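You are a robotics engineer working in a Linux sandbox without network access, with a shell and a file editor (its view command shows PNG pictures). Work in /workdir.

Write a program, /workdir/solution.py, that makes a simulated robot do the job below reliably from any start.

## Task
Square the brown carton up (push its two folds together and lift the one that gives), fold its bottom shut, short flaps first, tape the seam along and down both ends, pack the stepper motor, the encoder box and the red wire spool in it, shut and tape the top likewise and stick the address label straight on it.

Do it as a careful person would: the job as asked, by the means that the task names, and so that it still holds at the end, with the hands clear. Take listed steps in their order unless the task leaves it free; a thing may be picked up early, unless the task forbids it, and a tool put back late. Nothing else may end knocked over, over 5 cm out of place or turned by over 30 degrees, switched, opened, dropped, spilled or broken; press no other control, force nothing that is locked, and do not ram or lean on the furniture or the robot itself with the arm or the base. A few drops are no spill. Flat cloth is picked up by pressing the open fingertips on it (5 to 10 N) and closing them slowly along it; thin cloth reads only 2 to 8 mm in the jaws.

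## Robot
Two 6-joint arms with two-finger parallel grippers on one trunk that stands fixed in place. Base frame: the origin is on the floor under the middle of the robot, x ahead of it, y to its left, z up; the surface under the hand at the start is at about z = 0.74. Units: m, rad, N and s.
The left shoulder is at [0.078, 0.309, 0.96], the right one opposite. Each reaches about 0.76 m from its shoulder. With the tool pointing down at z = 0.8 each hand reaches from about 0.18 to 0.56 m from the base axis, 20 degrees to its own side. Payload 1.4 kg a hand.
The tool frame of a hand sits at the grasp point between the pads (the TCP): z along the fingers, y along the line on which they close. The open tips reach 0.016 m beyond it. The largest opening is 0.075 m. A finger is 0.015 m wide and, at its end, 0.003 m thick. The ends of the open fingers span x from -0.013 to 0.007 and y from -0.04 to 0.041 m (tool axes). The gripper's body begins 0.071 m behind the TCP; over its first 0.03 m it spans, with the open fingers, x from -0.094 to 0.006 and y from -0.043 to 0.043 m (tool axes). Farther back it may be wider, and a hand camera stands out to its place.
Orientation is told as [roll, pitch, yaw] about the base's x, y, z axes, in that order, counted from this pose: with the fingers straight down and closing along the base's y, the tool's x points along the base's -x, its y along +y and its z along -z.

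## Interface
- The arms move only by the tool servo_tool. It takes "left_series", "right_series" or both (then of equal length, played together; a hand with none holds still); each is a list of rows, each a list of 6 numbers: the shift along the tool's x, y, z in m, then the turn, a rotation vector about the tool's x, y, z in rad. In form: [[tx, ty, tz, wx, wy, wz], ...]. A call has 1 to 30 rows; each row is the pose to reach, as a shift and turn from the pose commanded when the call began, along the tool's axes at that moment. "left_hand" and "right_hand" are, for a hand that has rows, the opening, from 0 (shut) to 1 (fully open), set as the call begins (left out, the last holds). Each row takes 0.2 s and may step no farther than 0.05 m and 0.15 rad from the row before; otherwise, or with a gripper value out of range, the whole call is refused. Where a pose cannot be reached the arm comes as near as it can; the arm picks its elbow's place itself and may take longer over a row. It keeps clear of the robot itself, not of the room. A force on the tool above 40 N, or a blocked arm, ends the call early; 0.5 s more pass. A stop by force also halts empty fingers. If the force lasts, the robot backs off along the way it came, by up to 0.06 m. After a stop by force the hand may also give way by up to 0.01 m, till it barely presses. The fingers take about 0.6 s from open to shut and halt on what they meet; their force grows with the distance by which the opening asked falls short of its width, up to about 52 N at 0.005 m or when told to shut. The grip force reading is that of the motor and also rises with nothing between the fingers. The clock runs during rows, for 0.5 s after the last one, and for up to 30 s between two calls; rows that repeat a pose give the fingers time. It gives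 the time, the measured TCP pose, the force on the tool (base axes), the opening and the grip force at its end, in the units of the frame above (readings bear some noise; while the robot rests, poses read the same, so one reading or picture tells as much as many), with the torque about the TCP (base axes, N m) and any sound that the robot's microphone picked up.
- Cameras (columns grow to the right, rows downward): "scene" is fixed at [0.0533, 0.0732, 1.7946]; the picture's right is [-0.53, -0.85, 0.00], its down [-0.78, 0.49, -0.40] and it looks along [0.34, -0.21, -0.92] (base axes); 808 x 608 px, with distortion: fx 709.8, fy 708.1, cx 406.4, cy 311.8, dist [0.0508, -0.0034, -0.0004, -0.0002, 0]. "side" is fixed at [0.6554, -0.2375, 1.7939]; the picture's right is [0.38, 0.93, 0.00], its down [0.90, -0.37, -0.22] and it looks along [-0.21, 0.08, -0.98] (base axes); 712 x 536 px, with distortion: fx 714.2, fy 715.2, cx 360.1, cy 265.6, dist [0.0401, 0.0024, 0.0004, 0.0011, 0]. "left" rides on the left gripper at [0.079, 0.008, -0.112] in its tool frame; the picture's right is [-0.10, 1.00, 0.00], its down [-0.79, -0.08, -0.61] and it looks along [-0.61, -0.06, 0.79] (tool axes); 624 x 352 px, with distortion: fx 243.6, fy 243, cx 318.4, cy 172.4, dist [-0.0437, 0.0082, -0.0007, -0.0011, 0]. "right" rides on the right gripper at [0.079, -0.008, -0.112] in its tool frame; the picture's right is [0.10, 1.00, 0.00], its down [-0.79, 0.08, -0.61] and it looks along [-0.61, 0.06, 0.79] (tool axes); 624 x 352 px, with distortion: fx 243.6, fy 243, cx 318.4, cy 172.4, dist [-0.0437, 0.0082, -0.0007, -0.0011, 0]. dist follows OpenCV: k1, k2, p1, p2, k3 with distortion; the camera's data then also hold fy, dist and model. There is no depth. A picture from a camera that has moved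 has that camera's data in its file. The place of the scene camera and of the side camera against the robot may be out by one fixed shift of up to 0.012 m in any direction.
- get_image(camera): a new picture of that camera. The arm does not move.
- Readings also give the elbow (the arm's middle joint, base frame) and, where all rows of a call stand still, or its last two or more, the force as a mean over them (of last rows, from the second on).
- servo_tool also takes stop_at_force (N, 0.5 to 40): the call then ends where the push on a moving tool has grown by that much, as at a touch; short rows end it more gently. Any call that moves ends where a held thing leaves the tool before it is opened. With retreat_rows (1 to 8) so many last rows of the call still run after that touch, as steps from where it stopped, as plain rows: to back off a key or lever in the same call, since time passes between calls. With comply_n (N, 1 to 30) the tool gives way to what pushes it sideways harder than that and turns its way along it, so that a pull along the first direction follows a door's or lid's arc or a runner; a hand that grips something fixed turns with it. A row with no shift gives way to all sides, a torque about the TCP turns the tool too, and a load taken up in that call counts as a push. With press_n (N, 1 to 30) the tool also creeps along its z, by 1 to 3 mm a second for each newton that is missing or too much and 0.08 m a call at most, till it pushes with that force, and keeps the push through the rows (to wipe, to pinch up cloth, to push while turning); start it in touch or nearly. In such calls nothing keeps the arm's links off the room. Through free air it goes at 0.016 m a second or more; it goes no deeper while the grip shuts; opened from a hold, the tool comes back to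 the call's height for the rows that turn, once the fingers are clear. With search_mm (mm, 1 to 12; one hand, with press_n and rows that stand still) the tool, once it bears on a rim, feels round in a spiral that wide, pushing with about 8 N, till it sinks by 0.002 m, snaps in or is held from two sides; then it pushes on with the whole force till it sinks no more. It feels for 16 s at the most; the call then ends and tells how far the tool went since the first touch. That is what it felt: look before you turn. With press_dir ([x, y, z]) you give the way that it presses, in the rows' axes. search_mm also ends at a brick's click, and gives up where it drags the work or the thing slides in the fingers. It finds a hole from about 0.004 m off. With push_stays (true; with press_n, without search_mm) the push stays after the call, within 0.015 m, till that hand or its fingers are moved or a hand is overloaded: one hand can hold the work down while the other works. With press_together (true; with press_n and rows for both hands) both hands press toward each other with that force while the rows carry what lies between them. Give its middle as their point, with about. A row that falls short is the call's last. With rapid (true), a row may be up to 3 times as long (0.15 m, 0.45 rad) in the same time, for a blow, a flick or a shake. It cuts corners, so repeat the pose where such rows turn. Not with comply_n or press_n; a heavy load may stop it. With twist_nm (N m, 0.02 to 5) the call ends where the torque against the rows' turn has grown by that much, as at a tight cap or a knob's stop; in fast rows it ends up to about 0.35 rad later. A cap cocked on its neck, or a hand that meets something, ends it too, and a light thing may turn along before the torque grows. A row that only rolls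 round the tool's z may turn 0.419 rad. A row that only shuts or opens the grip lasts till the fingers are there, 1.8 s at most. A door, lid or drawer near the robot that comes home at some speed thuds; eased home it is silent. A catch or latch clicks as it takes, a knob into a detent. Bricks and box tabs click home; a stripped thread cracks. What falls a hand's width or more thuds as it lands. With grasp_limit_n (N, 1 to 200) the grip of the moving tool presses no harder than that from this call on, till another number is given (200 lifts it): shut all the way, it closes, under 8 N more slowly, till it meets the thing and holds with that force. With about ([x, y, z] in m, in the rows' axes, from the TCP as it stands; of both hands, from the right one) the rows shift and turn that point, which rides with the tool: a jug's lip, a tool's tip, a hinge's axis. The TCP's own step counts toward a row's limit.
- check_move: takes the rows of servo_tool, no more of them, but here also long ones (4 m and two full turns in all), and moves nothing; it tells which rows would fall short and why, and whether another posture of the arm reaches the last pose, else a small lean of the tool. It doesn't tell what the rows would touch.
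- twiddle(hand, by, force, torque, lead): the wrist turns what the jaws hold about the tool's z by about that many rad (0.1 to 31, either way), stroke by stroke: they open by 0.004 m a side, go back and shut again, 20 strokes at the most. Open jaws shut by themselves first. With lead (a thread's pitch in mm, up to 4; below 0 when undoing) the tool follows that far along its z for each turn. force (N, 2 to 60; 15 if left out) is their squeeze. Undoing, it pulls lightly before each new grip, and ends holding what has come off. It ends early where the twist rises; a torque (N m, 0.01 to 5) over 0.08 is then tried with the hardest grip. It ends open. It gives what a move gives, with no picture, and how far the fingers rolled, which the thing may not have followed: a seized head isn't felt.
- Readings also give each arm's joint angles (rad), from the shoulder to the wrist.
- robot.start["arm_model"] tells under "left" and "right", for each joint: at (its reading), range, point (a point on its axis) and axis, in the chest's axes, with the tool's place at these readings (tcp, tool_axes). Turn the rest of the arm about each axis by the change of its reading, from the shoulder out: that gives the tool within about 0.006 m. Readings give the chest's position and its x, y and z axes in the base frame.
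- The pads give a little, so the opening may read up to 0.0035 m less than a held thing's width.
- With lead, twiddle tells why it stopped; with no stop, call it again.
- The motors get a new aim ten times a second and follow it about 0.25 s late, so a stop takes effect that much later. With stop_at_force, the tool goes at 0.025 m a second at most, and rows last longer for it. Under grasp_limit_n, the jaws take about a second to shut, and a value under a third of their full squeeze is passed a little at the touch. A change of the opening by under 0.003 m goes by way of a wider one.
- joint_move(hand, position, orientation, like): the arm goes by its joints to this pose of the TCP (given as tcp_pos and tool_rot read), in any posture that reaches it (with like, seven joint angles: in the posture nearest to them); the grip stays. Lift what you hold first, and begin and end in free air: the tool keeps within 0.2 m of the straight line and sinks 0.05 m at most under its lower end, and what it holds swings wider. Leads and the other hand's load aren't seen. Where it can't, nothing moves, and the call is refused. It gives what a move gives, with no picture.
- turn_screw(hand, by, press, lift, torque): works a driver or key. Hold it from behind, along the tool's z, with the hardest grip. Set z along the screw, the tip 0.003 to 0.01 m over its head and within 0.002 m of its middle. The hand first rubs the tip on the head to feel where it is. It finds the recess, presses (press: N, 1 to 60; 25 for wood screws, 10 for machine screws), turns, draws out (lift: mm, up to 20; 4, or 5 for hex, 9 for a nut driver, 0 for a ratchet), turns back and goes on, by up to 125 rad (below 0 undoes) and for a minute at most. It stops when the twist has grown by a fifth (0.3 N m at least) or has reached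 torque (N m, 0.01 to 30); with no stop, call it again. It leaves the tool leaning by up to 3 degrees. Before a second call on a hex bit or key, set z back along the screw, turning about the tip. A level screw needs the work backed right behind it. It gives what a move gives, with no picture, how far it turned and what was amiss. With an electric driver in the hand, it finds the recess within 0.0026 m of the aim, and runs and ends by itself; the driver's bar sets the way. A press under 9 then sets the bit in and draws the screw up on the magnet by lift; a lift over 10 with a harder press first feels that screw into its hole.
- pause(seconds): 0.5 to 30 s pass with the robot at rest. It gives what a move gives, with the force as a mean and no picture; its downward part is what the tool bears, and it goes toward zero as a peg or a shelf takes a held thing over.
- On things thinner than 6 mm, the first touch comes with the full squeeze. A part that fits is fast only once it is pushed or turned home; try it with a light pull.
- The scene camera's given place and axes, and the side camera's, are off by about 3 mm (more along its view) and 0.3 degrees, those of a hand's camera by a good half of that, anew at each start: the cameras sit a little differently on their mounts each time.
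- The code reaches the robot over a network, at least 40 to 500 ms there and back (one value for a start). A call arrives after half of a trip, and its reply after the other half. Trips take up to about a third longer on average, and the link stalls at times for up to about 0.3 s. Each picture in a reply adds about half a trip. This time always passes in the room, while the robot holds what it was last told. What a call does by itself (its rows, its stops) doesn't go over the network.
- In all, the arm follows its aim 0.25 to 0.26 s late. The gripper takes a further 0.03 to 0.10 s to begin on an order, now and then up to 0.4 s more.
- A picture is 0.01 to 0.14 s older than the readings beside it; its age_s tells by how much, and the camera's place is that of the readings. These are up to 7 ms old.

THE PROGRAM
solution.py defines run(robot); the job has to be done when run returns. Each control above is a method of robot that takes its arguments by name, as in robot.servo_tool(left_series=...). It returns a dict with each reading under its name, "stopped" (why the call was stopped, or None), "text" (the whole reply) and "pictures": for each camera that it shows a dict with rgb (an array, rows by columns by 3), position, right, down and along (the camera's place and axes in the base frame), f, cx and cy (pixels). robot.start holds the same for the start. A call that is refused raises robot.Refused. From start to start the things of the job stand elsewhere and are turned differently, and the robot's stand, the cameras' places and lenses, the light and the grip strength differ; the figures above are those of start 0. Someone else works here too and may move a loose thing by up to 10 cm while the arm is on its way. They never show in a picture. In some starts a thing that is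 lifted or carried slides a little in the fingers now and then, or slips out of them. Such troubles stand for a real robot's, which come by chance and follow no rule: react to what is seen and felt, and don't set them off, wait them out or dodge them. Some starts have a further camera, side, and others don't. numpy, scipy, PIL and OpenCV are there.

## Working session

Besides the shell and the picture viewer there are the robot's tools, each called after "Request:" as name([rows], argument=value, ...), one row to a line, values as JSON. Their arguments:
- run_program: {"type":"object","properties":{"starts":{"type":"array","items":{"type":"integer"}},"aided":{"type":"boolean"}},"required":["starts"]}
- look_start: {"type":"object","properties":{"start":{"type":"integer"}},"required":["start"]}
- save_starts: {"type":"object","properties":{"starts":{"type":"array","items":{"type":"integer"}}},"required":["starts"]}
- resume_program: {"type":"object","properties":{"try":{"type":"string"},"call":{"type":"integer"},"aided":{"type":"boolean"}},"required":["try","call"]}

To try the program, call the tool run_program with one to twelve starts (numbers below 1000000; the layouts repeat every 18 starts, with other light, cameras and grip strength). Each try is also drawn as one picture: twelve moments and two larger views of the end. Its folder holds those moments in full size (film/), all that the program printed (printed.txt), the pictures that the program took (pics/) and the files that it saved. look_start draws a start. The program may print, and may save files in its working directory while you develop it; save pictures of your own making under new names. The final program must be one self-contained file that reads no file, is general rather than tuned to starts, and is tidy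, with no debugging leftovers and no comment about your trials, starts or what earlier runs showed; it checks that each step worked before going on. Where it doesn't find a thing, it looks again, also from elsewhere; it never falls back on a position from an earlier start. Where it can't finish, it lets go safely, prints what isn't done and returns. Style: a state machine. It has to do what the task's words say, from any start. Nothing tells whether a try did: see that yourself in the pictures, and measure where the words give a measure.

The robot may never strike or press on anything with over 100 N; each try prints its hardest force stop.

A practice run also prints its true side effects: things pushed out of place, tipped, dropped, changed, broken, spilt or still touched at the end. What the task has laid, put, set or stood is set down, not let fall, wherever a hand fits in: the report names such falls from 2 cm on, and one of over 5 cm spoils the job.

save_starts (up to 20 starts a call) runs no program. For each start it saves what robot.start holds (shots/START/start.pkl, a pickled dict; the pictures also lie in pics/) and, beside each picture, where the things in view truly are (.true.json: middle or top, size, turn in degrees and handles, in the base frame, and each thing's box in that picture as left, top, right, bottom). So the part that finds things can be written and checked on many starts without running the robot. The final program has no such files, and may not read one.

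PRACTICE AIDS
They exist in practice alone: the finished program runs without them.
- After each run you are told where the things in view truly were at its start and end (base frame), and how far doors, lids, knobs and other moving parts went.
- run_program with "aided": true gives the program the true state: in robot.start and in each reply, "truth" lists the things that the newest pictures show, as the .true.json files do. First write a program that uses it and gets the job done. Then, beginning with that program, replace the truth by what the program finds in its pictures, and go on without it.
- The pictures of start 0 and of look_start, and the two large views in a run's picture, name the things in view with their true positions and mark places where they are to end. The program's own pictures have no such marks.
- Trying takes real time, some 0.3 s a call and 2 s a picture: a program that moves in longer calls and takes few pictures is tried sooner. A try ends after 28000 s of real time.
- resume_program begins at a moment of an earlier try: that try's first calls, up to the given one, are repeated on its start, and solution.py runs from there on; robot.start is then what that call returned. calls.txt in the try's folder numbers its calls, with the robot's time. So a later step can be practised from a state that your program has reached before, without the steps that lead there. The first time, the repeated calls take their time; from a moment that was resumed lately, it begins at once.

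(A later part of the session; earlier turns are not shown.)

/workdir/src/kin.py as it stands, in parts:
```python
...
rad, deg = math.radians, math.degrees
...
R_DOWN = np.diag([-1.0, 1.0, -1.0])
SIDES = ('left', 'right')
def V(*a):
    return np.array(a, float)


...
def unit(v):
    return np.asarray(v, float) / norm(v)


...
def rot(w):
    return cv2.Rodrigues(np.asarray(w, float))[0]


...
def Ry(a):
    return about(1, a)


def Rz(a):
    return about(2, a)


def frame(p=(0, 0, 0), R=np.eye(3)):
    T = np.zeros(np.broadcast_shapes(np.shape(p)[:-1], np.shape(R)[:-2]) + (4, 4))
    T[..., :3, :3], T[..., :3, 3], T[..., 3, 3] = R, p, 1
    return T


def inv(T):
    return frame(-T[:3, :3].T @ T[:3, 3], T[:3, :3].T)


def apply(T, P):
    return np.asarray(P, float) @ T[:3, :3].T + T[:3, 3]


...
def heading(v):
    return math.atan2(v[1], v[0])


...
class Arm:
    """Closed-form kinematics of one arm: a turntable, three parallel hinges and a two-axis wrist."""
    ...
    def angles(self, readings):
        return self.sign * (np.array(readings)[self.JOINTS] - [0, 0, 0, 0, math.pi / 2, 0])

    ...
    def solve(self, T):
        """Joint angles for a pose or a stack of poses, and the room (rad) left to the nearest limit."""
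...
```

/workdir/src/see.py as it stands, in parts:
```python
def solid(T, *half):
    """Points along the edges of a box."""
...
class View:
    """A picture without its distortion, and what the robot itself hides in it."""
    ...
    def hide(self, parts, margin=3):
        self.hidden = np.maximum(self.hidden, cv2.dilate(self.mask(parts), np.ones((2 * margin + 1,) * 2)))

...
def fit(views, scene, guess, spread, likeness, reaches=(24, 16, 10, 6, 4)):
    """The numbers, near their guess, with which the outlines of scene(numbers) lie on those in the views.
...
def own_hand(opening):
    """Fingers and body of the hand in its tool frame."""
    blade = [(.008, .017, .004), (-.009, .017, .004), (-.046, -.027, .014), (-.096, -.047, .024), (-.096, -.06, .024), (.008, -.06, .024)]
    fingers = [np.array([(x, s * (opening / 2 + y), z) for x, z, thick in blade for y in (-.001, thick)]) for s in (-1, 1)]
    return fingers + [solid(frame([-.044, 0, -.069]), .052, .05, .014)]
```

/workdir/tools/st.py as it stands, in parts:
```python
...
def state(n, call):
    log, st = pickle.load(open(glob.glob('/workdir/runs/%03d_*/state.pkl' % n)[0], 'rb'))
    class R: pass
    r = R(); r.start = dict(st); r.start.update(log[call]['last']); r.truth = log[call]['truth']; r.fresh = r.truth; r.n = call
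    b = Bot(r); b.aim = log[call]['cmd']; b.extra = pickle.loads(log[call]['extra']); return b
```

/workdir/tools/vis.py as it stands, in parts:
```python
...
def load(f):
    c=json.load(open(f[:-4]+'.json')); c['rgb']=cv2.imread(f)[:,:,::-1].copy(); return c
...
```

```bash
cd /workdir; cat exp/lib.py; echo ------; cat exp/e17.py; echo ------; cat exp/e19.py; echo -----; cat exp/e25.py
```

```text
import itertools
def box_path(T0, T1, n=8, extra=0.012):
    out = []
    for t in np.linspace(0, 1, n + 1):
        T = between(T0, T1, t)
        low = lambda M: M[2, 3] - np.abs(M[2, :3]) @ V(0.1135, 0.0835, 0.1255)
        if 0 < t < 1:
            T[2, 3] += (1 - t) * low(T0) + t * low(T1) - low(T) + extra
        out.append(T)
    return out
def side_grasp(b, side, path, mindown=0.3):
    T0 = path[0]; x = T0[:3, 0] * np.sign(T0[1, 0]) * (1 if side == 'left' else -1)
    f = unit(np.cross(x, EZ)) * (1 if side == 'left' else -1)
    best = None; P = np.array(path)
    for be, ph, ro in itertools.product((15, 25, 35, 45), range(-20, 161, 15), (0, 180)):
        d = f * math.cos(rad(ph)) - EZ * math.sin(rad(ph))
        z = -x * math.cos(rad(be)) + d * math.sin(rad(be))
        if -z[2] < mindown: continue
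        R = axes_zy(z, np.cross(x, d)) @ Rz(rad(ro))
        if R[:, 0] @ x < 0 or be <= 45:
            G = inv(T0) @ tip_at(T0[:3, 3] + x * 0.1135, R)
            m = b.arm[side].solve(P @ G)[1].min() - (0.2 if R[:, 0] @ x > 0 and be > 45 else 0)
            if best is None or m > best[0]: best = (m, G, be, ph, ro)
    print(side, 'grasp margin %.0f' % deg(best[0]), best[2:])
    return best[1], T0[:3, :3].T @ x
def carry(b, T0, T1, squeeze=0.018, opening=0.05, pics=True):
    path = box_path(T0, T1)
    G = {s: side_grasp(b, s, path) for s in SIDES}
    at = lambda s, T, d: T @ shifted(G[s][0], G[s][1] * d)
    b.swing({s: [shifted(at(s, T0, 0.03), 0, 0, 0.1), at(s, T0, 0.03)] for s in SIDES}, grips={s: opening for s in SIDES}); show(b, 'pre')
    b.move({s: at(s, T0, -squeeze) for s in SIDES}, 0.05); show(b, 'squeezed')
    if pics: b.look('scene')
    b.move({s: [at(s, T, -squeeze) for T in path[1:5]] for s in SIDES}, 0.1); show(b, 'half')
    if pics: b.look('scene')
    b.move({s: [at(s, T, -squeeze) for T in path[5:]] for s in SIDES}, 0.1); show(b, 'down')
    if pics: b.look('scene')
    b.move({s: at(s, T1, 0.04) for s in SIDES}, 0.05); show(b, 'released')
    return G
def flap_tip(C, inward, half, a, rho=0.055, off=0.005):
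    """C: centre of the rim (world), inward: unit vector"""
    return C - inward * half + rho * (inward * math.sin(a) + EZ * math.cos(a)) + off * (-inward * math.cos(a) + EZ * math.sin(a))
LONG, SHORT, FLAP, WALL = 0.11, 0.08, 0.08, 0.091
def flap_frame(S, k, a):
    """k: 0 left end, 1 far side, 2 right end, 3 near side (S: x to the left end, z up). x: outward normal, z: along the flap"""
    return S @ frame(R=Rz(-k * math.pi / 2)) @ frame([SHORT if k % 2 else LONG, 0, 0], Ry(-a))
def stand_boxes(S, angles):
    h = S[2, 3] - 0.74; out = [box(frame([0.5, -0.2, 0.69]), 1, 1, 0.05)]
    for k, a in enumerate(angles):
        w = LONG if k % 2 else SHORT
        out += [box(flap_frame(S, k, 0) @ frame([.002, 0, -h / 2]), .002, w, h / 2), box(flap_frame(S, k, a) @ frame([.002, 0, FLAP / 2]), .002, w, FLAP / 2)]
    return out
def half_space(S, side, gapw=0.012):
    return box(S @ frame([(-0.5 + gapw) * (1 if side == 'left' else -1), 0, 0]), 0.5, 1, 1)
def over_edge(F, along, Rs, reach=0.022):
    """Poses whose closed fingers bear on the outside of the flap F near its free edge."""
    z = Rs[:, :, 2] @ F[:3, :3]
    flat = np.maximum(np.hypot(z[:, 0], z[:, 2]), 0.5)
    dip = np.arctan2(-z[:, 2], z[:, 0]) % (2 * math.pi)
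    ok = (dip > rad(40)) & (dip < rad(235))
    d = np.minimum(dip, math.pi / 2)
    tips = np.stack([0.007 * np.sin(d) + reach * np.cos(d), along + 0 * d, FLAP + 0.007 * np.cos(d) - reach * np.sin(d)], -1)
    return with_tip_at(apply(F, tips[ok]), Rs[ok])
def fold_stroke(arm, S, side, k, along, angles, others, extra=None, both=True):
    st = []
    for a in angles:
        fl = list(others); fl[k] = rad(max(a, 0))
        if both: fl[(k + 2) % 4] = fl[k]
        F = flap_frame(S, k, fl[k])
        if a < 0: F = F @ frame([0.03, 0, 0.01])
        st.append((over_edge(F, along, ANY_WAY), stand_boxes(S, fl) + ([half_space(S, side)] if extra is None else extra(a))))
    return best_chain(arm, st, 0)
def describe(T):
    z = T[:3, 2]; y = heading(z); t = math.acos(-z[2]); r = rotvec(tilted(y, t).T @ T[:3, :3])[2]
    return '(%d %d %d)' % (deg(y), deg(t), deg(r))
def stand(b, h):
    T = true_box(b); x = unit(T[:3, 0] * [1, 1, 0]); x = x * np.sign(x[1])
    return frame([T[0, 3], T[1, 3], h], Rz(heading(x)))
def settle(b, goals, n=2):
    for _ in range(n):
        b.move({s: shifted(b.aim[s], T[:3, 3] - b.pose(s)[:3, 3]) for s, T in goals.items()}, 0.1)
def rim_pose(S, side, y, t, yawoff, roll, g, d=0.027, dz=0.0, dx=0.0):
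    """finger edge lying over the end rim; for the left hand it is the far (inner) finger"""
    sg = 1 if side == 'left' else -1
    R = S[:3, :3] @ tilted(math.pi * (sg > 0) + yawoff, t, roll)
    c = V(0.007, g / 2, 0.016 - d)
    return frame(apply(S, [sg * (0.113 + dx), y, dz]) - R @ c, R)
def claw(S, side, psi, g, t=62, yawoff=0, y=0.035, d=0.025, dz=0.0, dx=0.0):
    sg = 1 if side == 'left' else -1
    R = S[:3, :3] @ tilted(math.pi * (sg > 0) - sg * rad(yawoff), rad(t), -sg * rad(psi))
    c = V(0.007, sg * (g / 2 + 0.005), 0.016 - d)
    return frame(apply(S, [sg * (0.113 + dx), y, dz]) - R @ c, R), c
def stroke(arm, S, k, along, angles, others, extra, ways=None):
    st = []
    for i, a in enumerate([angles[0]] + list(angles)):
        fl = list(others); fl[k] = rad(a)
        F = flap_frame(S, k, fl[k])
        if i == 0: F = F @ frame([0.03, 0, 0.005])
        st.append((over_edge(F, along, ANY_WAY if ways is None else ways), stand_boxes(S, fl) + extra))
    P, m = best_chain(arm, st, 0); print('stroke', k, '%.2f' % m, ''.join(describe(T) for T in P))
    return P
ROLLER = V(0.141, -0.0495, 0)
def gun_grasp(alpha, gx=-0.05, gz=-0.006):
    a = rad(alpha)
    return frame([gx, -0.017, gz], axes_zy(V(math.sin(a), 0, -math.cos(a)), -EY))
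def gun_at(S, x, z, phi, y=0.0):
    c, s = math.cos(rad(phi)), math.sin(rad(phi))
    R = np.column_stack([(-c, 0, -s), (-s, 0, c), (0, 1, 0)])
    return S @ frame(V(x, y, z) - R @ ROLLER, R)
TAPE_WAY = [(-.15, -.05, 80), (-.126, -.05, 80), (-.126, .012, 80), (-.1, .016, 75), (0, .016, 65), (.1, .016, 45), (.126, .012, 40), (.126, -.05, 40), (.126, -.05, 75)]
def tp(b, *keys):
    for k, v in b.robot.fresh.items():
        if any(w in k for w in keys): print('   ', {a: c for a, c in v.items() if a != 'box'})
def ltip(b, S, x, y, z, f=0, psi=0, t=48, off=15):
    T = tip_at(apply(S, [x, y, z]), S[:3, :3] @ tilted(math.pi + rad(off), rad(t), -rad(psi)))
    T = b.arm['left'].loaded(T, V(0, 0, -f)); check(b, 'left', [T], 'tip'); return T
def gun_aim(b, S, H, x, z, phi, fx=0, fz=0, y=0.0):
    T = b.arm['right'].loaded(gun_at(S, x, z, phi, y) @ H, np.array([V(0, 0, 4.2), S[:3, :3] @ V(fx, 0, fz)]), apply(inv(H), [V(.01, 0, 0), ROLLER]))
    check(b, 'right', [T], 'gun'); return T
def gshow(b, S, H, tag):
    G = inv(S) @ b.pose('right') @ inv(H); g = b.robot.fresh.get('red tape gun')
    print('#%d %s roller %s phi %.0f lean %.0f F%s%s | %s' % (b.robot.n, tag, apply(G, ROLLER), deg(math.atan2(-G[2, 0], -G[0, 0])), deg(G[2, 2]), np.round(S[:3, :3].T @ b.force('right')).astype(int),
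          ' err %s' % np.round(1e3 * (apply(inv(S), g['centre']) - G[:3, 3])).astype(int) if g else '', cs(b)))
------
FROM=(11,65)
def main(b):
    S = stand(b, 0.911)
    def at(s, psi, g, f=0, **k):
        T, c = claw(S, s, psi, g, yawoff=-8, **k); T = b.arm[s].loaded(T, V(0, 0, -f), c); check(b, s, [T], 'claw')
        return T
    R = lambda psi, g, f=0, **k: at('right', psi, g, f, **{'y': 0.03, **k})
    L = lambda f=0, **k: at('left', 0, 0, f, y=-0.035, **k)
    def tip(x, y, z, f=0, psi=0, t=45):
        T = tip_at(apply(S, [x, y, z]), S[:3, :3] @ tilted(math.pi + rad(8), rad(t), -rad(psi)))
        T = b.arm['left'].loaded(T, V(0, 0, -f)); check(b, 'left', [T], 'tip'); return T
    b.swing({'right': [shifted(b.aim['right'], 0, -0.04, 0), R(15, .075, dz=.03, dx=.05)], 'left': [shifted(b.aim['left'], 0, 0.04, 0), L(dz=.03, dx=.05)]}, grips={'right': .075, 'left': 0})
    b.move({'right': [R(15, .075, dz=.02), R(15, .075), R(15, .075, 12)], 'left': [L(dz=.02), L(), L(12)]}, 0.08, rest=1); show(b, 'pinned')
    for psi, g, y in ((45, .075, .03), (70, .065, .025), (85, .05, .02), (90, .04, .02)):
        b.move({'right': R(psi, g, 12, y=y)}, 0.1, grips={'right': g}, rest=1); show(b, 'claw %d' % psi, ['right'])
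    b.look('scene')
    b.move({'left': [L(), L(dz=.07, dx=.01), tip(.06, .02, .07), tip(.02, .025, .05)]}, 0.15); show(b, 'left over', ['left'])
    b.move({'left': [tip(.02, .025, .028), tip(.02, .025, .028, 5)]}, 0.1, rest=1); show(b, 'left on', ['left'])
    b.move({'right': R(90, .065, 0, y=.02, dz=.004)}, 0.1, grips={'right': .065}, rest=1); show(b, 'open', ['right'])
    b.move({'right': R(90, .065, 0, y=.02, dz=.004, dx=.08)}, 0.1); show(b, 'out', ['right']); b.look('scene')
    b.move({'left': [tip(.02, .025, .006, 5), tip(.02, .025, .006, 13)]}, 0.1, rest=1); show(b, 'flat', ['left'])
    S = stand(b, 0.911)
    PR = stroke(b.arm['right'], S, 1, -0.045, (0, 20, 40, 60, 80, 90), [1.57, 0, 1.57, 1.57], [body(b.arm['left'], b.pose('left'), 0)])
    b.swing({'right': [shifted(b.aim['right'], 0, 0, 0.1), shifted(PR[0], 0, -0.03, 0.05), PR[0]]}, grips={'right': 0}); b.look('scene')
    b.move({'right': PR[1:4]}, 0.08, rest=1); show(b, 'far40', ['right'])
    b.move({'right': PR[4:] + [b.arm['right'].loaded(PR[-1], V(0, 0, -10))]}, 0.08, rest=1); show(b, 'far flat'); b.look('scene')
    b.move({'left': [tip(.02, .025, .006), tip(.03, .03, .09)]}, 0.15, rest=1); show(b, 'left up', [])
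    b.move({'right': PR[::-1][:4] + [shifted(PR[3], 0, -0.03, 0.05)]}, 0.15, rest=1); show(b, 'free', [])
    b.look('scene'); S = stand(b, 0.911)
    b.move({'left': tip(.04, 0, .08)}, grips={'left': .075}, rest=1)
    for f in (0, 6, 10, 14):
        b.move({'left': tip(.04, 0, .03 if f == 0 else .015, f)}, 0.1, rest=1); show(b, 'both', ['left'])
    b.look('scene')
------
FROM=(18,78)
def main(b):
    S = stand(b, 0.911)
    def tip(x, y, z, f=0, psi=0, t=48):
        T = tip_at(apply(S, [x, y, z]), S[:3, :3] @ tilted(math.pi + rad(15), rad(t), -rad(psi)))
        T = b.arm['left'].loaded(T, V(0, 0, -f)); check(b, 'left', [T], 'tip'); return T
    an = (0, 20, 40, 60, 80, 90)
    PR = stroke(b.arm['right'], S, 1, -0.045, an, [1.57, 0, 1.57, 1.57], [body(b.arm['left'], b.pose('left'), 0)], orientations(range(-10, 31, 10), (55, 60), (-20, 0, 20)))
    LR = [b.arm['right'].loaded(T, (T[:3, 0] if a < 70 else -EZ) * f, (0, 0, -0.005)) for T, a, f in zip(PR[1:], an, (7, 7, 6, 6, 7, 10))]
    b.swing({'right': [shifted(b.aim['right'], 0, 0, 0.1), shifted(PR[1], 0, -0.04, 0.05), shifted(PR[1], 0, 0, 0.03), PR[1]]}, grips={'right': 0})
    for T, a in zip(LR, an):
        b.move({'right': T}, 0.1); show(b, 'far %d' % a, ['right'])
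    b.look('scene'); S = stand(b, 0.911)
    b.move({'left': [tip(.02, .025, .006), tip(.03, .02, .03)]}, 0.15); show(b, 'left up', ['left'])
    b.move({'left': tip(.03, 0, .03)}, 0.1, grips={'left': .075}, rest=2); show(b, 'left open', ['left'])
    b.move({'left': [tip(.03, 0, .012), tip(.03, 0, .008, 10)]}, 0.1, rest=1); b.move({'left': tip(.03, 0, .008, 13)}, 0.1, grips={'left': .04}, rest=2); show(b, 'both', ['left'])
    b.move({'right': [PR[-1], shifted(PR[-1], 0, -0.02, 0.04), shifted(PR[-1], -0.03, -0.15, 0.06)]}, 0.15, rest=1); show(b, 'free', ['left'])
    b.look('scene'); b.look('left')
    b.move({'left': [tip(.03, 0, .01), tip(.04, 0, .08)]}, 0.1, rest=1); show(b, 'released', ['left'])
    b.look('left')
    b.grip({'left': .075})
    for f, g in ((0, .075), (8, .075), (11, .055), (13, .04)):
        b.move({'left': tip(.03, 0, .035 if f == 0 else .012, f)}, 0.1, grips={'left': g}, rest=1); show(b, 'both', ['left'])
    b.look('scene')
-----
FROM=(22,113)
def main(b):
    S = stand(b, 0.911); H = gun_grasp(0)
    L = lambda *a: ltip(b, S, *a)
    off = V(0, -.007, 0); bias = V(0, 0, 0)
    def where(): return apply(inv(S) @ b.pose('right') @ inv(H), ROLLER) - off
    def go(tag, pts, free='y', speed=0.05, rest=0):
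        P = [gun_aim(b, S, H, x + off[0] + bias[0], z + off[2] + bias[2], ph, fx, fz, y=off[1] + bias[1]) for x, z, ph, fx, fz in pts]
        b.move({'right': P}, speed, rest=rest); gshow(b, S, H, tag)
        e = V(pts[-1][0], 0, pts[-1][1]) - where()
        for i, a in enumerate('xyz'):
            bias[i] = np.clip(bias[i] + 0.5 * e[i], -.025, .025) if a in free else 0
        return where()
    b.move({'left': L(.01, 0, .008, 15)}, 0.1)
    go('wall', [(-.12, -.055, 86, 0, 0), (-.12, -.055, 86, 5, 0)], rest=2)
    off[0] = where()[0] + .1255
    go('up', [(-.1255, -.035, 86, 5, 0)], 'yz'); p = go('up', [(-.1255, -.012, 86, 5, 0)], 'yz')
    for z in np.arange(-.004, .03, .005):
        p = go('edge', [(-.1255, z, 86, 4, 0)], 'yz' if z < 0 else 'y')
        if p[0] > -.11: break
    p = go('top', [(max(p[0], -.095), .0155, 84, 1, -3), (-.08, .0155, 82, 0, -6)], 'y')
    p = go('top', [(-.06, .0155, 80, 0, -10)], 'xy'); off[2] = p[2] - .0155
    b.move({'left': [L(.01, 0, .01), L(.03, 0, .03), L(.13, 0, .03), shifted(L(.13, 0, .03), -0.02, 0.2, 0.03)]}, 0.15); 
    b.swing({'left': tip_at(V(.42, .36, .93), tilted(rad(-50), rad(45)))})
    for x, ph in ((-.02, 75), (.02, 66), (.06, 55), (.09, 46)):
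        go('along', [(x, .0155, ph, 0, -9)], 'xy')
    go('edge', [(.103, .0155, 42, 0, -5)], 'y')
    go('edge', [(.113, .0155, 40, 0, -3)], 'y')
    for x, z in ((.119, .008), (.119, -.002), (.116, -.012), (.112, -.022), (.108, -.032), (.104, -.042), (.1, -.052)):
        go('down', [(x, z, 38, 0, -1)], 'yz' if z < 0 else 'y', 0.03)
    b.look('left')
    for ph in (50, 60, 70, 80):
        go('cut', [(.1, -.052, ph, 0, 0)], 'yz', 0.08)
        if 'snap' in b.now['text']: break
    go('away', [(.17, -.04, ph, 0, 0), (.17, .08, 80, 0, 0), (-.1, .08, 80, 0, 0), (-.2, .06, 80, 0, 0)], '', 0.15)
    b.look('left'); b.look('scene')
```

```bash
cd /workdir; cat tools/vis.py tools/cal1.py tools/st.py tools/lay.py; cat exp/e27.py; cat exp/e3.py exp/e4.py exp/e7.py
```

```text
exec(open('/workdir/tools/st.py').read()); exec(open('/workdir/src/see.py').read())
import json
def load(f):
    c=json.load(open(f[:-4]+'.json')); c['rgb']=cv2.imread(f)[:,:,::-1].copy(); return c
def draw(view,parts,col=(0,255,0),im=None,gain=None):
    if im is None:
        im=view.rgb[:,:,::-1].astype(np.float32); im=np.clip(im*(gain or 130/im.mean()),0,255); im[view.hidden>0]=im[view.hidden>0]*.6+[80,0,0]; im=im.astype(np.uint8).copy()
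    for p in view.outline(parts,4): cv2.circle(im,(int(round(p[3])),int(round(p[4]))),0,col,-1)
    return im
def sheet(ims,cols,scale=1,name='/workdir/v/a.png'):
    h=max(i.shape[0] for i in ims); w=max(i.shape[1] for i in ims)
    ims=[cv2.copyMakeBorder(i,0,h-i.shape[0],0,w-i.shape[1],0) for i in ims]; ims+=[ims[0]*0]*(-len(ims)%cols)
    cv2.imwrite(name,cv2.resize(np.vstack([np.hstack(ims[i:i+cols]) for i in range(0,len(ims),cols)]),None,fx=scale,fy=scale,interpolation=cv2.INTER_AREA if scale<1 else cv2.INTER_CUBIC))
def label(im,t): return cv2.putText(im,str(t),(3,16),0,.6,(0,255,255),2)
exec(open('/workdir/tools/vis.py').read())
out=[]; ims=[]
for d in sorted(glob.glob('runs/028_*')):
    log,st=pickle.load(open(d+'/state.pkl','rb')); T=log[max(log)]['truth']
    calls=[int(l.split()[0]) for l in open(d+'/calls.txt') if 'get_image' in l]
    files=[f for f in sorted(glob.glob(d+'/pics/*.png')) if '000_' not in f]
    bw,lw=T['back wall'],T['left wall']; u=unit((np.array(bw['pivot'])-lw['pivot'])*[1,1,0]); C=np.array(bw['pivot'])-.19*u
    F=frame([C[0],C[1],.74],Rz(heading(-u)))
    parts=[solid(F@frame([-.08,0,.0107]),.11,.1255,.0018),solid(F@frame([.08,0,.0018]),.11,.1255,.0018),solid(F@frame([.11,0,.008],Ry(.035)),.08,.1255,.0018),solid(F@frame([-.11,0,.0045],Ry(.035)),.08,.1255,.0018)]
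    for n,f in zip(calls,files):
        side=f.split('_')[-1][:-4]
        if side not in SIDES: continue
        now=log[n]['last']; arm=Arm(st,side); q=arm.angles(now[side+'_joint angles'])
        H=frame(now[side+'_tcp_pos'],Rotation.from_euler('xyz',now[side+'_tool_rot']).as_matrix()@R_DOWN)
        v=View(load(f)); v.hide([apply(H,p) for p in own_hand(now[side+'_finger_gap'])]); K=inv(H)@v.pose
        scene=lambda x:(parts,[frame(H[:3,3]+x[:3],rot(x[3:])@H[:3,:3])@K])
        sp=V(.008,.008,.008,.07,.07,.07)
        x,share,I=fit([v],scene,np.zeros(6),sp,like_card,(36,30,24,16,10,6,4,4))
        sd=np.sqrt(np.diag(np.linalg.inv(I)))*sp
        aim=log[n]['cmd'][side]
        out.append(dict(start=d,side=side,q=q,H=H,x=x,I=(I-np.eye(6))/np.outer(sp,sp),share=share,f=f,aim=aim,qa=arm.solve(aim)[0],qb=arm.angles(log[n-2]['last'][side+'_joint angles'])))
        ims.append(label(draw(v,parts),'%.2f'%share))
        if 'start9' in d: print(side[0],np.degrees(q).round().astype(int),(x[:3]*1e3).round().astype(int),np.degrees(x[3:]).round(1),'%.2f'%share,(sd[:3]*1e3).round(),np.degrees(sd[3:]).round(1))
pickle.dump(out,open('v/cal.pkl','wb')); sheet(ims[48:60],3)
exec(open('/workdir/tools/k.py').read()); exec(open('/workdir/src/bot.py').read()); exec(open('/workdir/src/dev.py').read().split('def run(robot)')[0]); exec(open('/workdir/exp/lib.py').read())
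def state(n, call):
    log, st = pickle.load(open(glob.glob('/workdir/runs/%03d_*/state.pkl' % n)[0], 'rb'))
    class R: pass
    r = R(); r.start = dict(st); r.start.update(log[call]['last']); r.truth = log[call]['truth']; r.fresh = r.truth; r.n = call
    b = Bot(r); b.aim = log[call]['cmd']; b.extra = pickle.loads(log[call]['extra']); return b
import json,glob,pickle,sys,numpy as np
np.set_printoptions(precision=3,suppress=True)
def truth(s):
    T={}
    for f in glob.glob(f'shots/{s}/pics/*.true.json'):
        for t in json.load(open(f))['things']: T[t['name']]=t
    return T
if __name__=='__main__':
  names=set()
  for s in range(18):
    T=truth(s);names|=set(T)
    d=pickle.load(open(f'shots/{s}/start.pkl','rb'))
    def f(n):
        t=T.get(n)
        if not t: return '---'
        return '%.3f %.3f %4d'%(t['centre'][0],t['centre'][1],t.get('yaw',0))
    bw=T['brown carton back wall'];lw=T['brown carton left wall']
    print(s,'carton',f('brown carton'),'bw',bw['pivot'],bw['axis'][:2],'lw',lw['pivot'],'|mot',f('stepper motor'),'|enc',f('encoder box'),'|sp',f('red wire spool'),'|feed',f('label feeder'),'|leaf',f('carton leaflet'))
    print('     scene',d['pictures']['scene']['position'],round(d['pictures']['scene']['f']),'side',d['pictures']['side']['position'] if 'side' in d['pictures'] else None,'chest',d['chest position'])
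  print(names)
  for s in range(18):
    T=truth(s)
    for n in T:
        if 'tape' in n or 'gun' in n: print(s,T[n])
def main(b):
    T = b.robot.truth
    bw, lw = T['back wall'], T['left wall']; u = unit(np.array(bw['pivot']) - lw['pivot']); C = np.array(bw['pivot']) - .19 * u
    rng = np.random.default_rng(1)
    floor = [box(frame([0.5, -0.2, 0.7]), 1, 1, 0.14), box(frame([.85, -.2, .9]), .25, .5, .12), box(frame([-.02, 0, .86]), .15, .45, .06)]
    park = {'left': tip_at(V(.2, .5, .95), tilted(rad(50), rad(10))), 'right': tip_at(V(.2, -.55, .95), tilted(rad(-50), rad(10)))}
    b.swing(park)
    for side in SIDES:
        arm = b.arm[side]; pic = b.robot.start['pictures'][side]
        cam = inv(frame(b.robot.start[side + '_tcp_pos'], Rotation.from_euler('xyz', b.robot.start[side + '_tool_rot']).as_matrix() @ R_DOWN)) @ frame(pic['position'], np.array([pic['right'], pic['down'], pic['along']]).T)
        q = rng.uniform(arm.lo + .15, arm.hi - .15, (400000, 6)); q[:, 0] = rng.uniform(-1.3, .9, len(q)); P = arm.pose(q); K = P @ cam
        c = np.einsum('nji,nj->ni', K[:, :3, :3], C - K[:, :3, 3]); uv = c[:, :2] / c[:, 2:] * 243
        ok = (c[:, 2] > .2) & (np.linalg.norm(c, axis=1) < .42) & (abs(uv[:, 0]) < 130) & (uv[:, 1] > -110) & (uv[:, 1] < -50) & (K[:, 2, 3] > .93)
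        q, P = q[ok], P[ok]; q2, m = rate(arm, P, .075, floor, False); ok = (m > .5) & (abs(q2 - q).max(1) < .01); q, P = q[ok], P[ok]; print(side, len(q))
        b.swing({side: tip_at(V(.35, .1 if side == 'left' else -.25, 1.0), tilted(0, rad(20)))})
        used = [b.angles(side)]
        for n in range(12):
            far = cdist(q, np.array(used)).min(1) - .3 * np.abs(q - used[-1]).max(1)
            for i in np.argsort(-far)[:200]:
                way = used[-1] + np.linspace(0, 1, 20)[:, None] * (q[i] - used[-1])
                if (distances(balls(arm, arm.pose(way), way, .075), floor) - RADII).min() > 0: break
            b.swing({side: P[i]}, 0.24); used.append(q[i]); b.look(side)
        b.swing({side: [tip_at(V(.35, .1 if side == 'left' else -.25, 1.0), tilted(0, rad(20))), park[side]]})
    b.look('scene')
def main(b):
    print(os.getcwd(), os.path.exists('/workdir/mk.sh'))
    RL = tilt(rad(-90), rad(55), rad(-90)); RR = tilt(rad(90), rad(5), rad(90))
    L = tip([0.45, 0.012, 0.74], RL); Rr = tip([0.45, -0.395, 0.74], RR)
    b.go(left=[sh(L,0,0,0.1), sh(L,0,0,0.02),sh(L,0,0,-0.004)], right=[sh(Rr,0,0,0.12), sh(Rr,0,0,0.02),sh(Rr,0,0,-0.004)], grips={'left':0,'right':0}); b.show('above')
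    for y in (0.02,0.04,0.06,0.08,0.10,0.12):
        r=b.go(left=sh(L,0,-y*0.35,-0.004), right=sh(Rr,0,y,0.0+0.1*y),dp=0.01); b.show('y%.3f'%y); print(cs(r))
        if tr(r)['right wall']['now']>10: break
    b.pic('scene')
FROM=(4,8)
def main(b):
    RL = tilt(rad(-90), rad(55), rad(-90)); RR = tilt(rad(90), rad(25), rad(90))
    L = tip([0.45, 0.012, 0.74], RL)
    def arc(a,lead=0.0,r=0.16):
        return tip([0.455,-0.215-r*math.cos(rad(a))+lead,0.743+r*math.sin(rad(a))-0.025*math.sin(rad(min(a,90)))],tilt(rad(90),rad(25),rad(90)))
    r=b.go(left=sh(L,0,-0.02,-0.002),right=[arc(15,0.07),arc(30,0.03),arc(45,0.01),arc(60,0.005)],dp=0.015); b.show('60');print(cs(r))
    for a in (75,90,100,110):
        r=b.go(left=sh(L,0,-0.005,-0.002),right=arc(a),dp=0.015); b.show('%d'%a);print(cs(r))
    b.pic('scene')
    r=b.go(right=[arc(90),arc(70),arc(50),arc(30),sh(arc(30),0,-0.04,0.05)],dp=0.03); print(cs(r))
    for k in (1,3,10): r=b.robot.pause(seconds=k); print(cs(r))
    b.pic('scene')
FROM=(5,16)
def main(b):
    RL = tilt(rad(-90), rad(55), rad(-90))
    L = tip([0.45, 0.012, 0.74], RL)
    G=0.03
    def hand(p,t):
        return tip(p,tilt(rad(90),rad(t),rad(90)))
    def arc(a,dy,dz,t):
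        return hand([0.45,-0.211-0.16*math.cos(rad(a))+dy,0.743+0.16*math.sin(rad(a))+dz],t)
    b.go(right=[arc(43,-0.04,0.03,45),arc(43,-0.03,0.0,55)],grips={'right':G/0.075})
    r=b.go(right=[arc(43,0.012,0,55),arc(60,0.015,-0.005,50),arc(80,0.015,-0.012,45),arc(100,0.015,-0.02,35)],dp=0.015); b.show('100',['right']); print(cs(r))
    b.pic('scene')
    r=b.go(left=[sh(L,-0.03,0.02,0.02),sh(L,-0.1,0.1,0.2)]); print(cs(r))
    for amax in (130,150,168):
        for a in np.arange(110,amax+1,20 if amax<160 else 19.3):
            r=b.go(right=arc(a,0.012,-0.025,20 if a<125 else 5),dp=0.015); print(a,b.last['right_force'],cs(r))
        if amax==150: b.pic('scene')
        r=b.go(right=[arc(a,0.01,-0.02,20) for a in np.arange(amax-10,95,-10)],dp=0.015); print('back',b.last['right_force'],cs(r))
    r=b.go(right=[arc(90,0.005,-0.01,35),arc(70,-0.005,0,35),arc(60,-0.03,0.05,35)],dp=0.015); print('released',cs(r))
    r=b.robot.pause(seconds=3); print(cs(r))
    b.pic('scene')
```

View /workdir/start0/pics/000_scene.png

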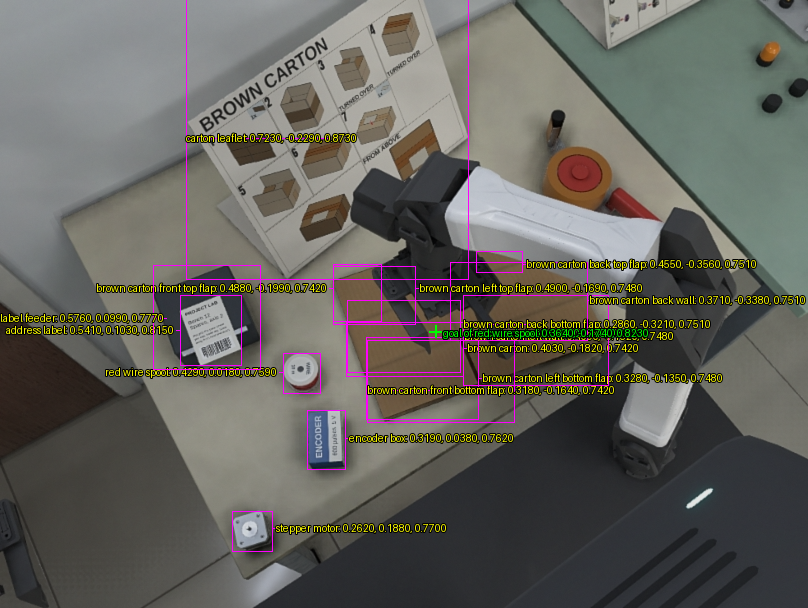

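```bash
cd /workdir; cat > tools/cal2.py <<'E'
exec(open('/workdir/tools/vis.py').read())
out=[]; ims=[]
for d in sorted(glob.glob('runs/028_*')):
    log,st=pickle.load(open(d+'/state.pkl','rb')); T=log[max(log)]['truth']
    calls=[int(l.split()[0]) for l in open(d+'/calls.txt') if 'get_image' in l]
    files=[f for f in sorted(glob.glob(d+'/pics/*.png')) if '000_' not in f]
    bw,lw=T['back wall'],T['left wall']; u=unit((np.array(bw['pivot'])-lw['pivot'])*[1,1,0]); C=np.array(bw['pivot'])-.19*u
    F=frame([C[0],C[1],.74],Rz(heading(-u)))
    parts=[solid(F@frame([-.08,0,.0107]),.11,.1255,.0018),solid(F@frame([.08,0,.0018]),.11,.1255,.0018),solid(F@frame([.11,0,.008],Ry(.035)),.08,.1255,.0018),solid(F@frame([-.11,0,.0045],Ry(.035)),.08,.1255,.0018)]
    for n,f in zip(calls,files):
        side=f.split('_')[-1][:-4]
        if side not in SIDES: continue
        now=log[n]['last']; arm=Arm(st,side); q=arm.angles(now[side+'_joint angles'])
        H=frame(now[side+'_tcp_pos'],Rotation.from_euler('xyz',now[side+'_tool_rot']).as_matrix()@R_DOWN)
        v=View(load(f)); v.hide([apply(H,p) for p in own_hand(now[side+'_finger_gap'])]); K=inv(H)@v.pose
        scene=lambda x:(parts,[frame(H[:3,3]+x[:3],rot(x[3:])@H[:3,:3])@K])
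        sp=V(.008,.008,.008,.07,.07,.07); best=None
        lat=V(-math.sin(q[0]),math.cos(q[0]),0)
        for sag in (4,8,0):
            g=np.r_[0,0,0,lat*rad(sag)]
            r=fit([v],scene,g,sp,like_card,(36,30,24,16,10,6,4,4))
            if best is None or r[1]>best[1]+.03: best=r
            if best[1]>.8: break
        x,share,I=best
        sd=np.sqrt(np.diag(np.linalg.inv(I)))*sp
        aim=log[n]['cmd'][side]
        out.append(dict(start=d,side=side,q=q,H=H,x=x,I=(I-np.eye(6))/np.outer(sp,sp),share=share,f=f,aim=aim,qa=arm.solve(aim)[0],qb=arm.angles(log[n-2]['last'][side+'_joint angles']),st=st))
        Rq=Rz(-q[0])
        if share>.6: print(d[-2:],side[0],np.degrees(q).round().astype(int),(Rq@x[:3]*1e3).round().astype(int),np.degrees(Rq@x[3:]).round(1),'%.2f'%share,(sd[:3]*1e3).round().astype(int))
pickle.dump(out,open('v/cal.pkl','wb'))
E
time python3 tools/cal2.py
```

```text
13 l [-56  38 120 -52   9  90] [0 0 2] [-1.3  1.  -0.7] 0.97 [5 7 4]
13 l [-67  33  77  51 -24  99] [-1 -1  3] [-1.  -0.1  0.9] 0.80 [4 2 3]
13 l [-40  60  37  46  22  33] [ 0 -4  0] [-1.2  2.   0.4] 0.91 [3 6 3]
13 l [-52  19 138 -36  15 -96] [-7 -2  3] [-1.5  0.  -0.5] 0.98 [2 2 6]
13 l [-32  33 101  -1  61 -32] [-4  5  3] [-1.5  1.9 -0.5] 0.84 [5 1 3]
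13 l [-43  50  43  56  28 -91] [-1  1  5] [-1.9  1.2  0.8] 0.94 [6 4 3]
13 l [-71  59  41  63 -45 -38] [-5 -3  1] [-2.6 -0.4  0.2] 0.86 [2 2 2]
13 l [-62  17 100  19 -18  23] [ 0 -4  4] [-2.3  0.7  0.5] 0.99 [3 7 4]
13 l [-72  51  52  47 -32  40] [ 1 -2  0] [-1.7  0.6  0.8] 0.97 [3 6 3]
13 l [-46  22  99  10  10  75] [-3  4  2] [-2.   1.2 -0.1] 0.86 [4 1 2]
13 l [-33  37  73  39  34  64] [-5  4  2] [-1.2  1.5  0.5] 0.89 [4 1 3]
13 l [-45  23  95  36  31  12] [-7  2  4] [-1.2  1.4  1.2] 0.88 [3 1 3]
13 r [ -39  -71  163   32  -39 -103] [ 0 -1  2] [-0.  -0.6 -0.2] 0.99 [2 8 8]
13 r [ 45  -7 164 -24  36 -97] [-1 -5  0] [-0.8 -0.2  0.4] 0.98 [3 4 4]
13 r [ 26  43  63  74   9 -96] [ 0  1 -1] [-0.5 -0.4  1. ] 0.90 [4 4 5]
13 r [-49 -13 138  54 -56 -15] [-2 -5 -2] [ 0.2 -0.4  0.8] 0.90 [2 5 5]
13 r [-19 -20 161  -3 -25 109] [ 4 -1  0] [-0.1  0.8  0.2] 0.95 [4 5 5]
13 r [-47  36  94  74 -46 107] [ 0  2 -3] [-0.  -0.5  0.8] 0.79 [5 2 6]
13 r [ 37 -21 136  67  23 104] [0 1 1] [-0.2  0.2  0.4] 0.99 [1 7 6]
13 r [  1 -69 156  47  -5  45] [-2  1  2] [-0.7 -0.5 -0.2] 0.93 [2 7 4]
13 r [  7 -65 156  47   4  38] [-2  1  1] [-0.6 -0.6 -0.4] 0.91 [2 6 3]
13 r [  7 -65 156  47   4  38] [-2  1  1] [-0.6 -0.5 -0.4] 0.91 [2 6 3]
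13 r [  7 -65 156  47   4  38] [-2  1  1] [-0.7 -0.6 -0.4] 0.92 [2 6 3]
13 r [  7 -65 156  47   4  38] [-2  0  2] [-0.6 -0.4 -0.4] 0.88 [2 6 3]
t5 l [-65  21 142 -66 -13  98] [ 3  3 -1] [-0.8  2.7 -0.3] 0.92 [4 7 7]
t5 l [-67  44  67  55 -23 101] [2 2 0] [1.4 2.4 2.4] 0.73 [2 5 5]
t5 l [-61  20 133 -50 -10 -87] [ 0  0 -1] [-1.9  2.6  0.7] 0.91 [3 5 5]
t5 l [ -26   44   90   17   54 -109] [ 1  3 -3] [-0.1  3.2  1.5] 0.84 [5 2 4]
t5 l [-57  58  37  71 -13 -74] [ 0  5 -2] [0.  2.  3.3] 0.88 [1 3 2]
t5 l [-34  41  74  40  56   0] [-1  3 -1] [0.  3.3 1.9] 0.87 [3 1 4]
t5 l [-68  29  92  17 -33  28] [ 2  3 -1] [-1.1  1.8  1.7] 0.99 [2 7 7]
t5 l [-70  74  34  22 -54  51] [ 6  9 -8] [-1.1  1.   0.6] 0.93 [4 5 5]
t5 l [-69  53  41  62  -5   0] [-1  2 -1] [-0.7  2.9  2.9] 0.99 [1 7 6]
t5 l [-56  33  92  12  -3 -73] [-1  3 -2] [-1.   3.   2.4] 0.92 [1 4 3]
t5 l [-43  60  55  14  24 -85] [ 1  2 -4] [-0.9  3.7  2.1] 0.88 [5 5 3]
t5 l [-25  52  96 -40  66 -84] [-1  7 -3] [ 0.4  2.5 -0.8] 0.82 [3 1 7]
t5 r [  45    5  159  -39   46 -102] [ 4 -6 -2] [-2.   4.1  1.1] 0.76 [3 7 6]
t5 r [-41 -42 162   9 -42 -81] [ 0 -1 -2] [ 0.   3.3 -0.8] 0.94 [2 8 6]
t5 r [  48   43   78   68   42 -106] [-4 -8  0] [-0.2  1.7  0. ] 0.72 [3 1 2]
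t5 r [ 48  -8 162 -36  55 104] [ 5 -7 -1] [1.2 2.7 0.8] 0.78 [2 7 7]
t5 r [-43   3 149 -16 -62  98] [ 8  4 -5] [1.8 3.1 0.4] 0.91 [3 3 3]
t5 r [ -1 -70 166  33  -5  64] [-2  2 -1] [1.3 2.1 0.1] 0.91 [3 7 7]
t5 r [-52  30 118  71 -79 -37] [3 4 2] [ 2.3  1.9 -0.1] 0.82 [2 3 6]
t5 r [-13  44  62  74 -27 -80] [ 0  1 -5] [ 1.3  2.7 -0.4] 0.89 [3 6 1]
t5 r [ 15   5 109  32  10 -70] [ 2  0 -4] [-0.8  2.6  0.8] 0.85 [7 6 3]
t5 r [ 45 -50 160  35  28 -23] [-3 -1 -3] [ 0.3  2.4 -1.4] 0.96 [3 7 6]
t5 r [ 46 -50 160  35  28 -23] [-3  0 -4] [ 0.3  2.6 -1.4] 0.94 [3 7 6]
t5 r [ 46 -50 160  35  28 -23] [-2  0 -3] [ 0.3  2.9 -1.3] 0.93 [3 7 6]
t9 l [-63   9 148 -47  -7  97] [-7  8 -1] [ 3.1  7.4 -0.5] 0.65 [5 2 8]
t9 l [-42  10 136 -32  29 -50] [-10   8  -4] [ 0.4  6.9 -0.1] 0.72 [4 1 6]
t9 l [ -26   44   89   18   55 -109] [ 1  1 -4] [1.1 4.8 0.3] 0.92 [5 5 4]
t9 l [ -50   44   41   54   -2 -103] [ 3  1 -5] [-0.1  6.1 -1.2] 0.76 [7 7 4]
t9 l [-53  10 111  23   0  42] [ 1  2 -5] [-0.6  6.8  0.8] 0.91 [3 7 5]
t9 l [-29  43  65  70  35  75] [-2 14  3] [-0.6  6.7  1.6] 0.81 [3 1 2]
t9 l [-34  42  74  40  56   1] [-2  1 -4] [0.6 5.3 1.2] 0.99 [4 7 4]
t9 l [ -71   15  120    8  -19 -100] [-3  0 -4] [-1.9  7.   2.5] 0.78 [3 6 5]
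t9 l [ -24   33  134  -69   56 -100] [ 0 11  0] [ 2.1  5.  -0.7] 0.74 [5 2 8]
t9 l [-19  47 103 -40  79 -79] [-1  9 -3] [0.2 4.4 0.1] 0.68 [4 2 7]
t9 r [ 45  -7 163 -23  37 -96] [ 9 -8 -3] [-2.8  6.9  1.4] 0.64 [5 7 7]
t9 r [ -15  -62  162   43  -21 -105] [ 5  0 -2] [0.5 3.8 0.9] 0.98 [2 7 6]
t9 r [ -26   37   74   79  -32 -105] [ 1  3 -2] [2.6 2.2 0. ] 0.95 [5 3 1]
t9 r [-47 -12 138  56 -65 -31] [3 7 2] [2.8 2.7 0.2] 0.76 [1 3 5]
t9 r [-18   3 155 -31 -42  88] [14  3 -9] [0.7 4.7 0.7] 0.96 [4 4 3]
t9 r [ 50 -44 157  32  27 102] [-3 -1 -3] [ 1.2  5.3 -0.3] 0.71 [3 7 7]
t9 r [-47  36  94  74 -46 106] [0 8 0] [ 3.   2.4 -0.5] 0.85 [3 1 2]
t9 r [29 38 72 67 19 98] [-2 -2 -3] [1.4 4.5 1.2] 0.65 [3 6 1]
t9 r [ 46  54  65  72  59 -28] [-5 -7 -7] [-0.8  2.1 -1.3] 0.79 [7 3 2]
t9 r [ 40  -8 115  74  26 -88] [ 1 -1 -5] [-0.1  4.6  0.2] 0.90 [4 6 3]
t9 r [ 28 -53 159  32  23 -33] [ 2  1 -2] [0.8 5.  0.2] 0.92 [1 5 6]
t9 r [ -4   1 132   9 -27 -76] [ 0  0 -6] [ 0.4  3.7 -0.5] 0.74 [4 6 2]
real	0m10.488s
user	0m10.357s
sys	0m0.592s
```

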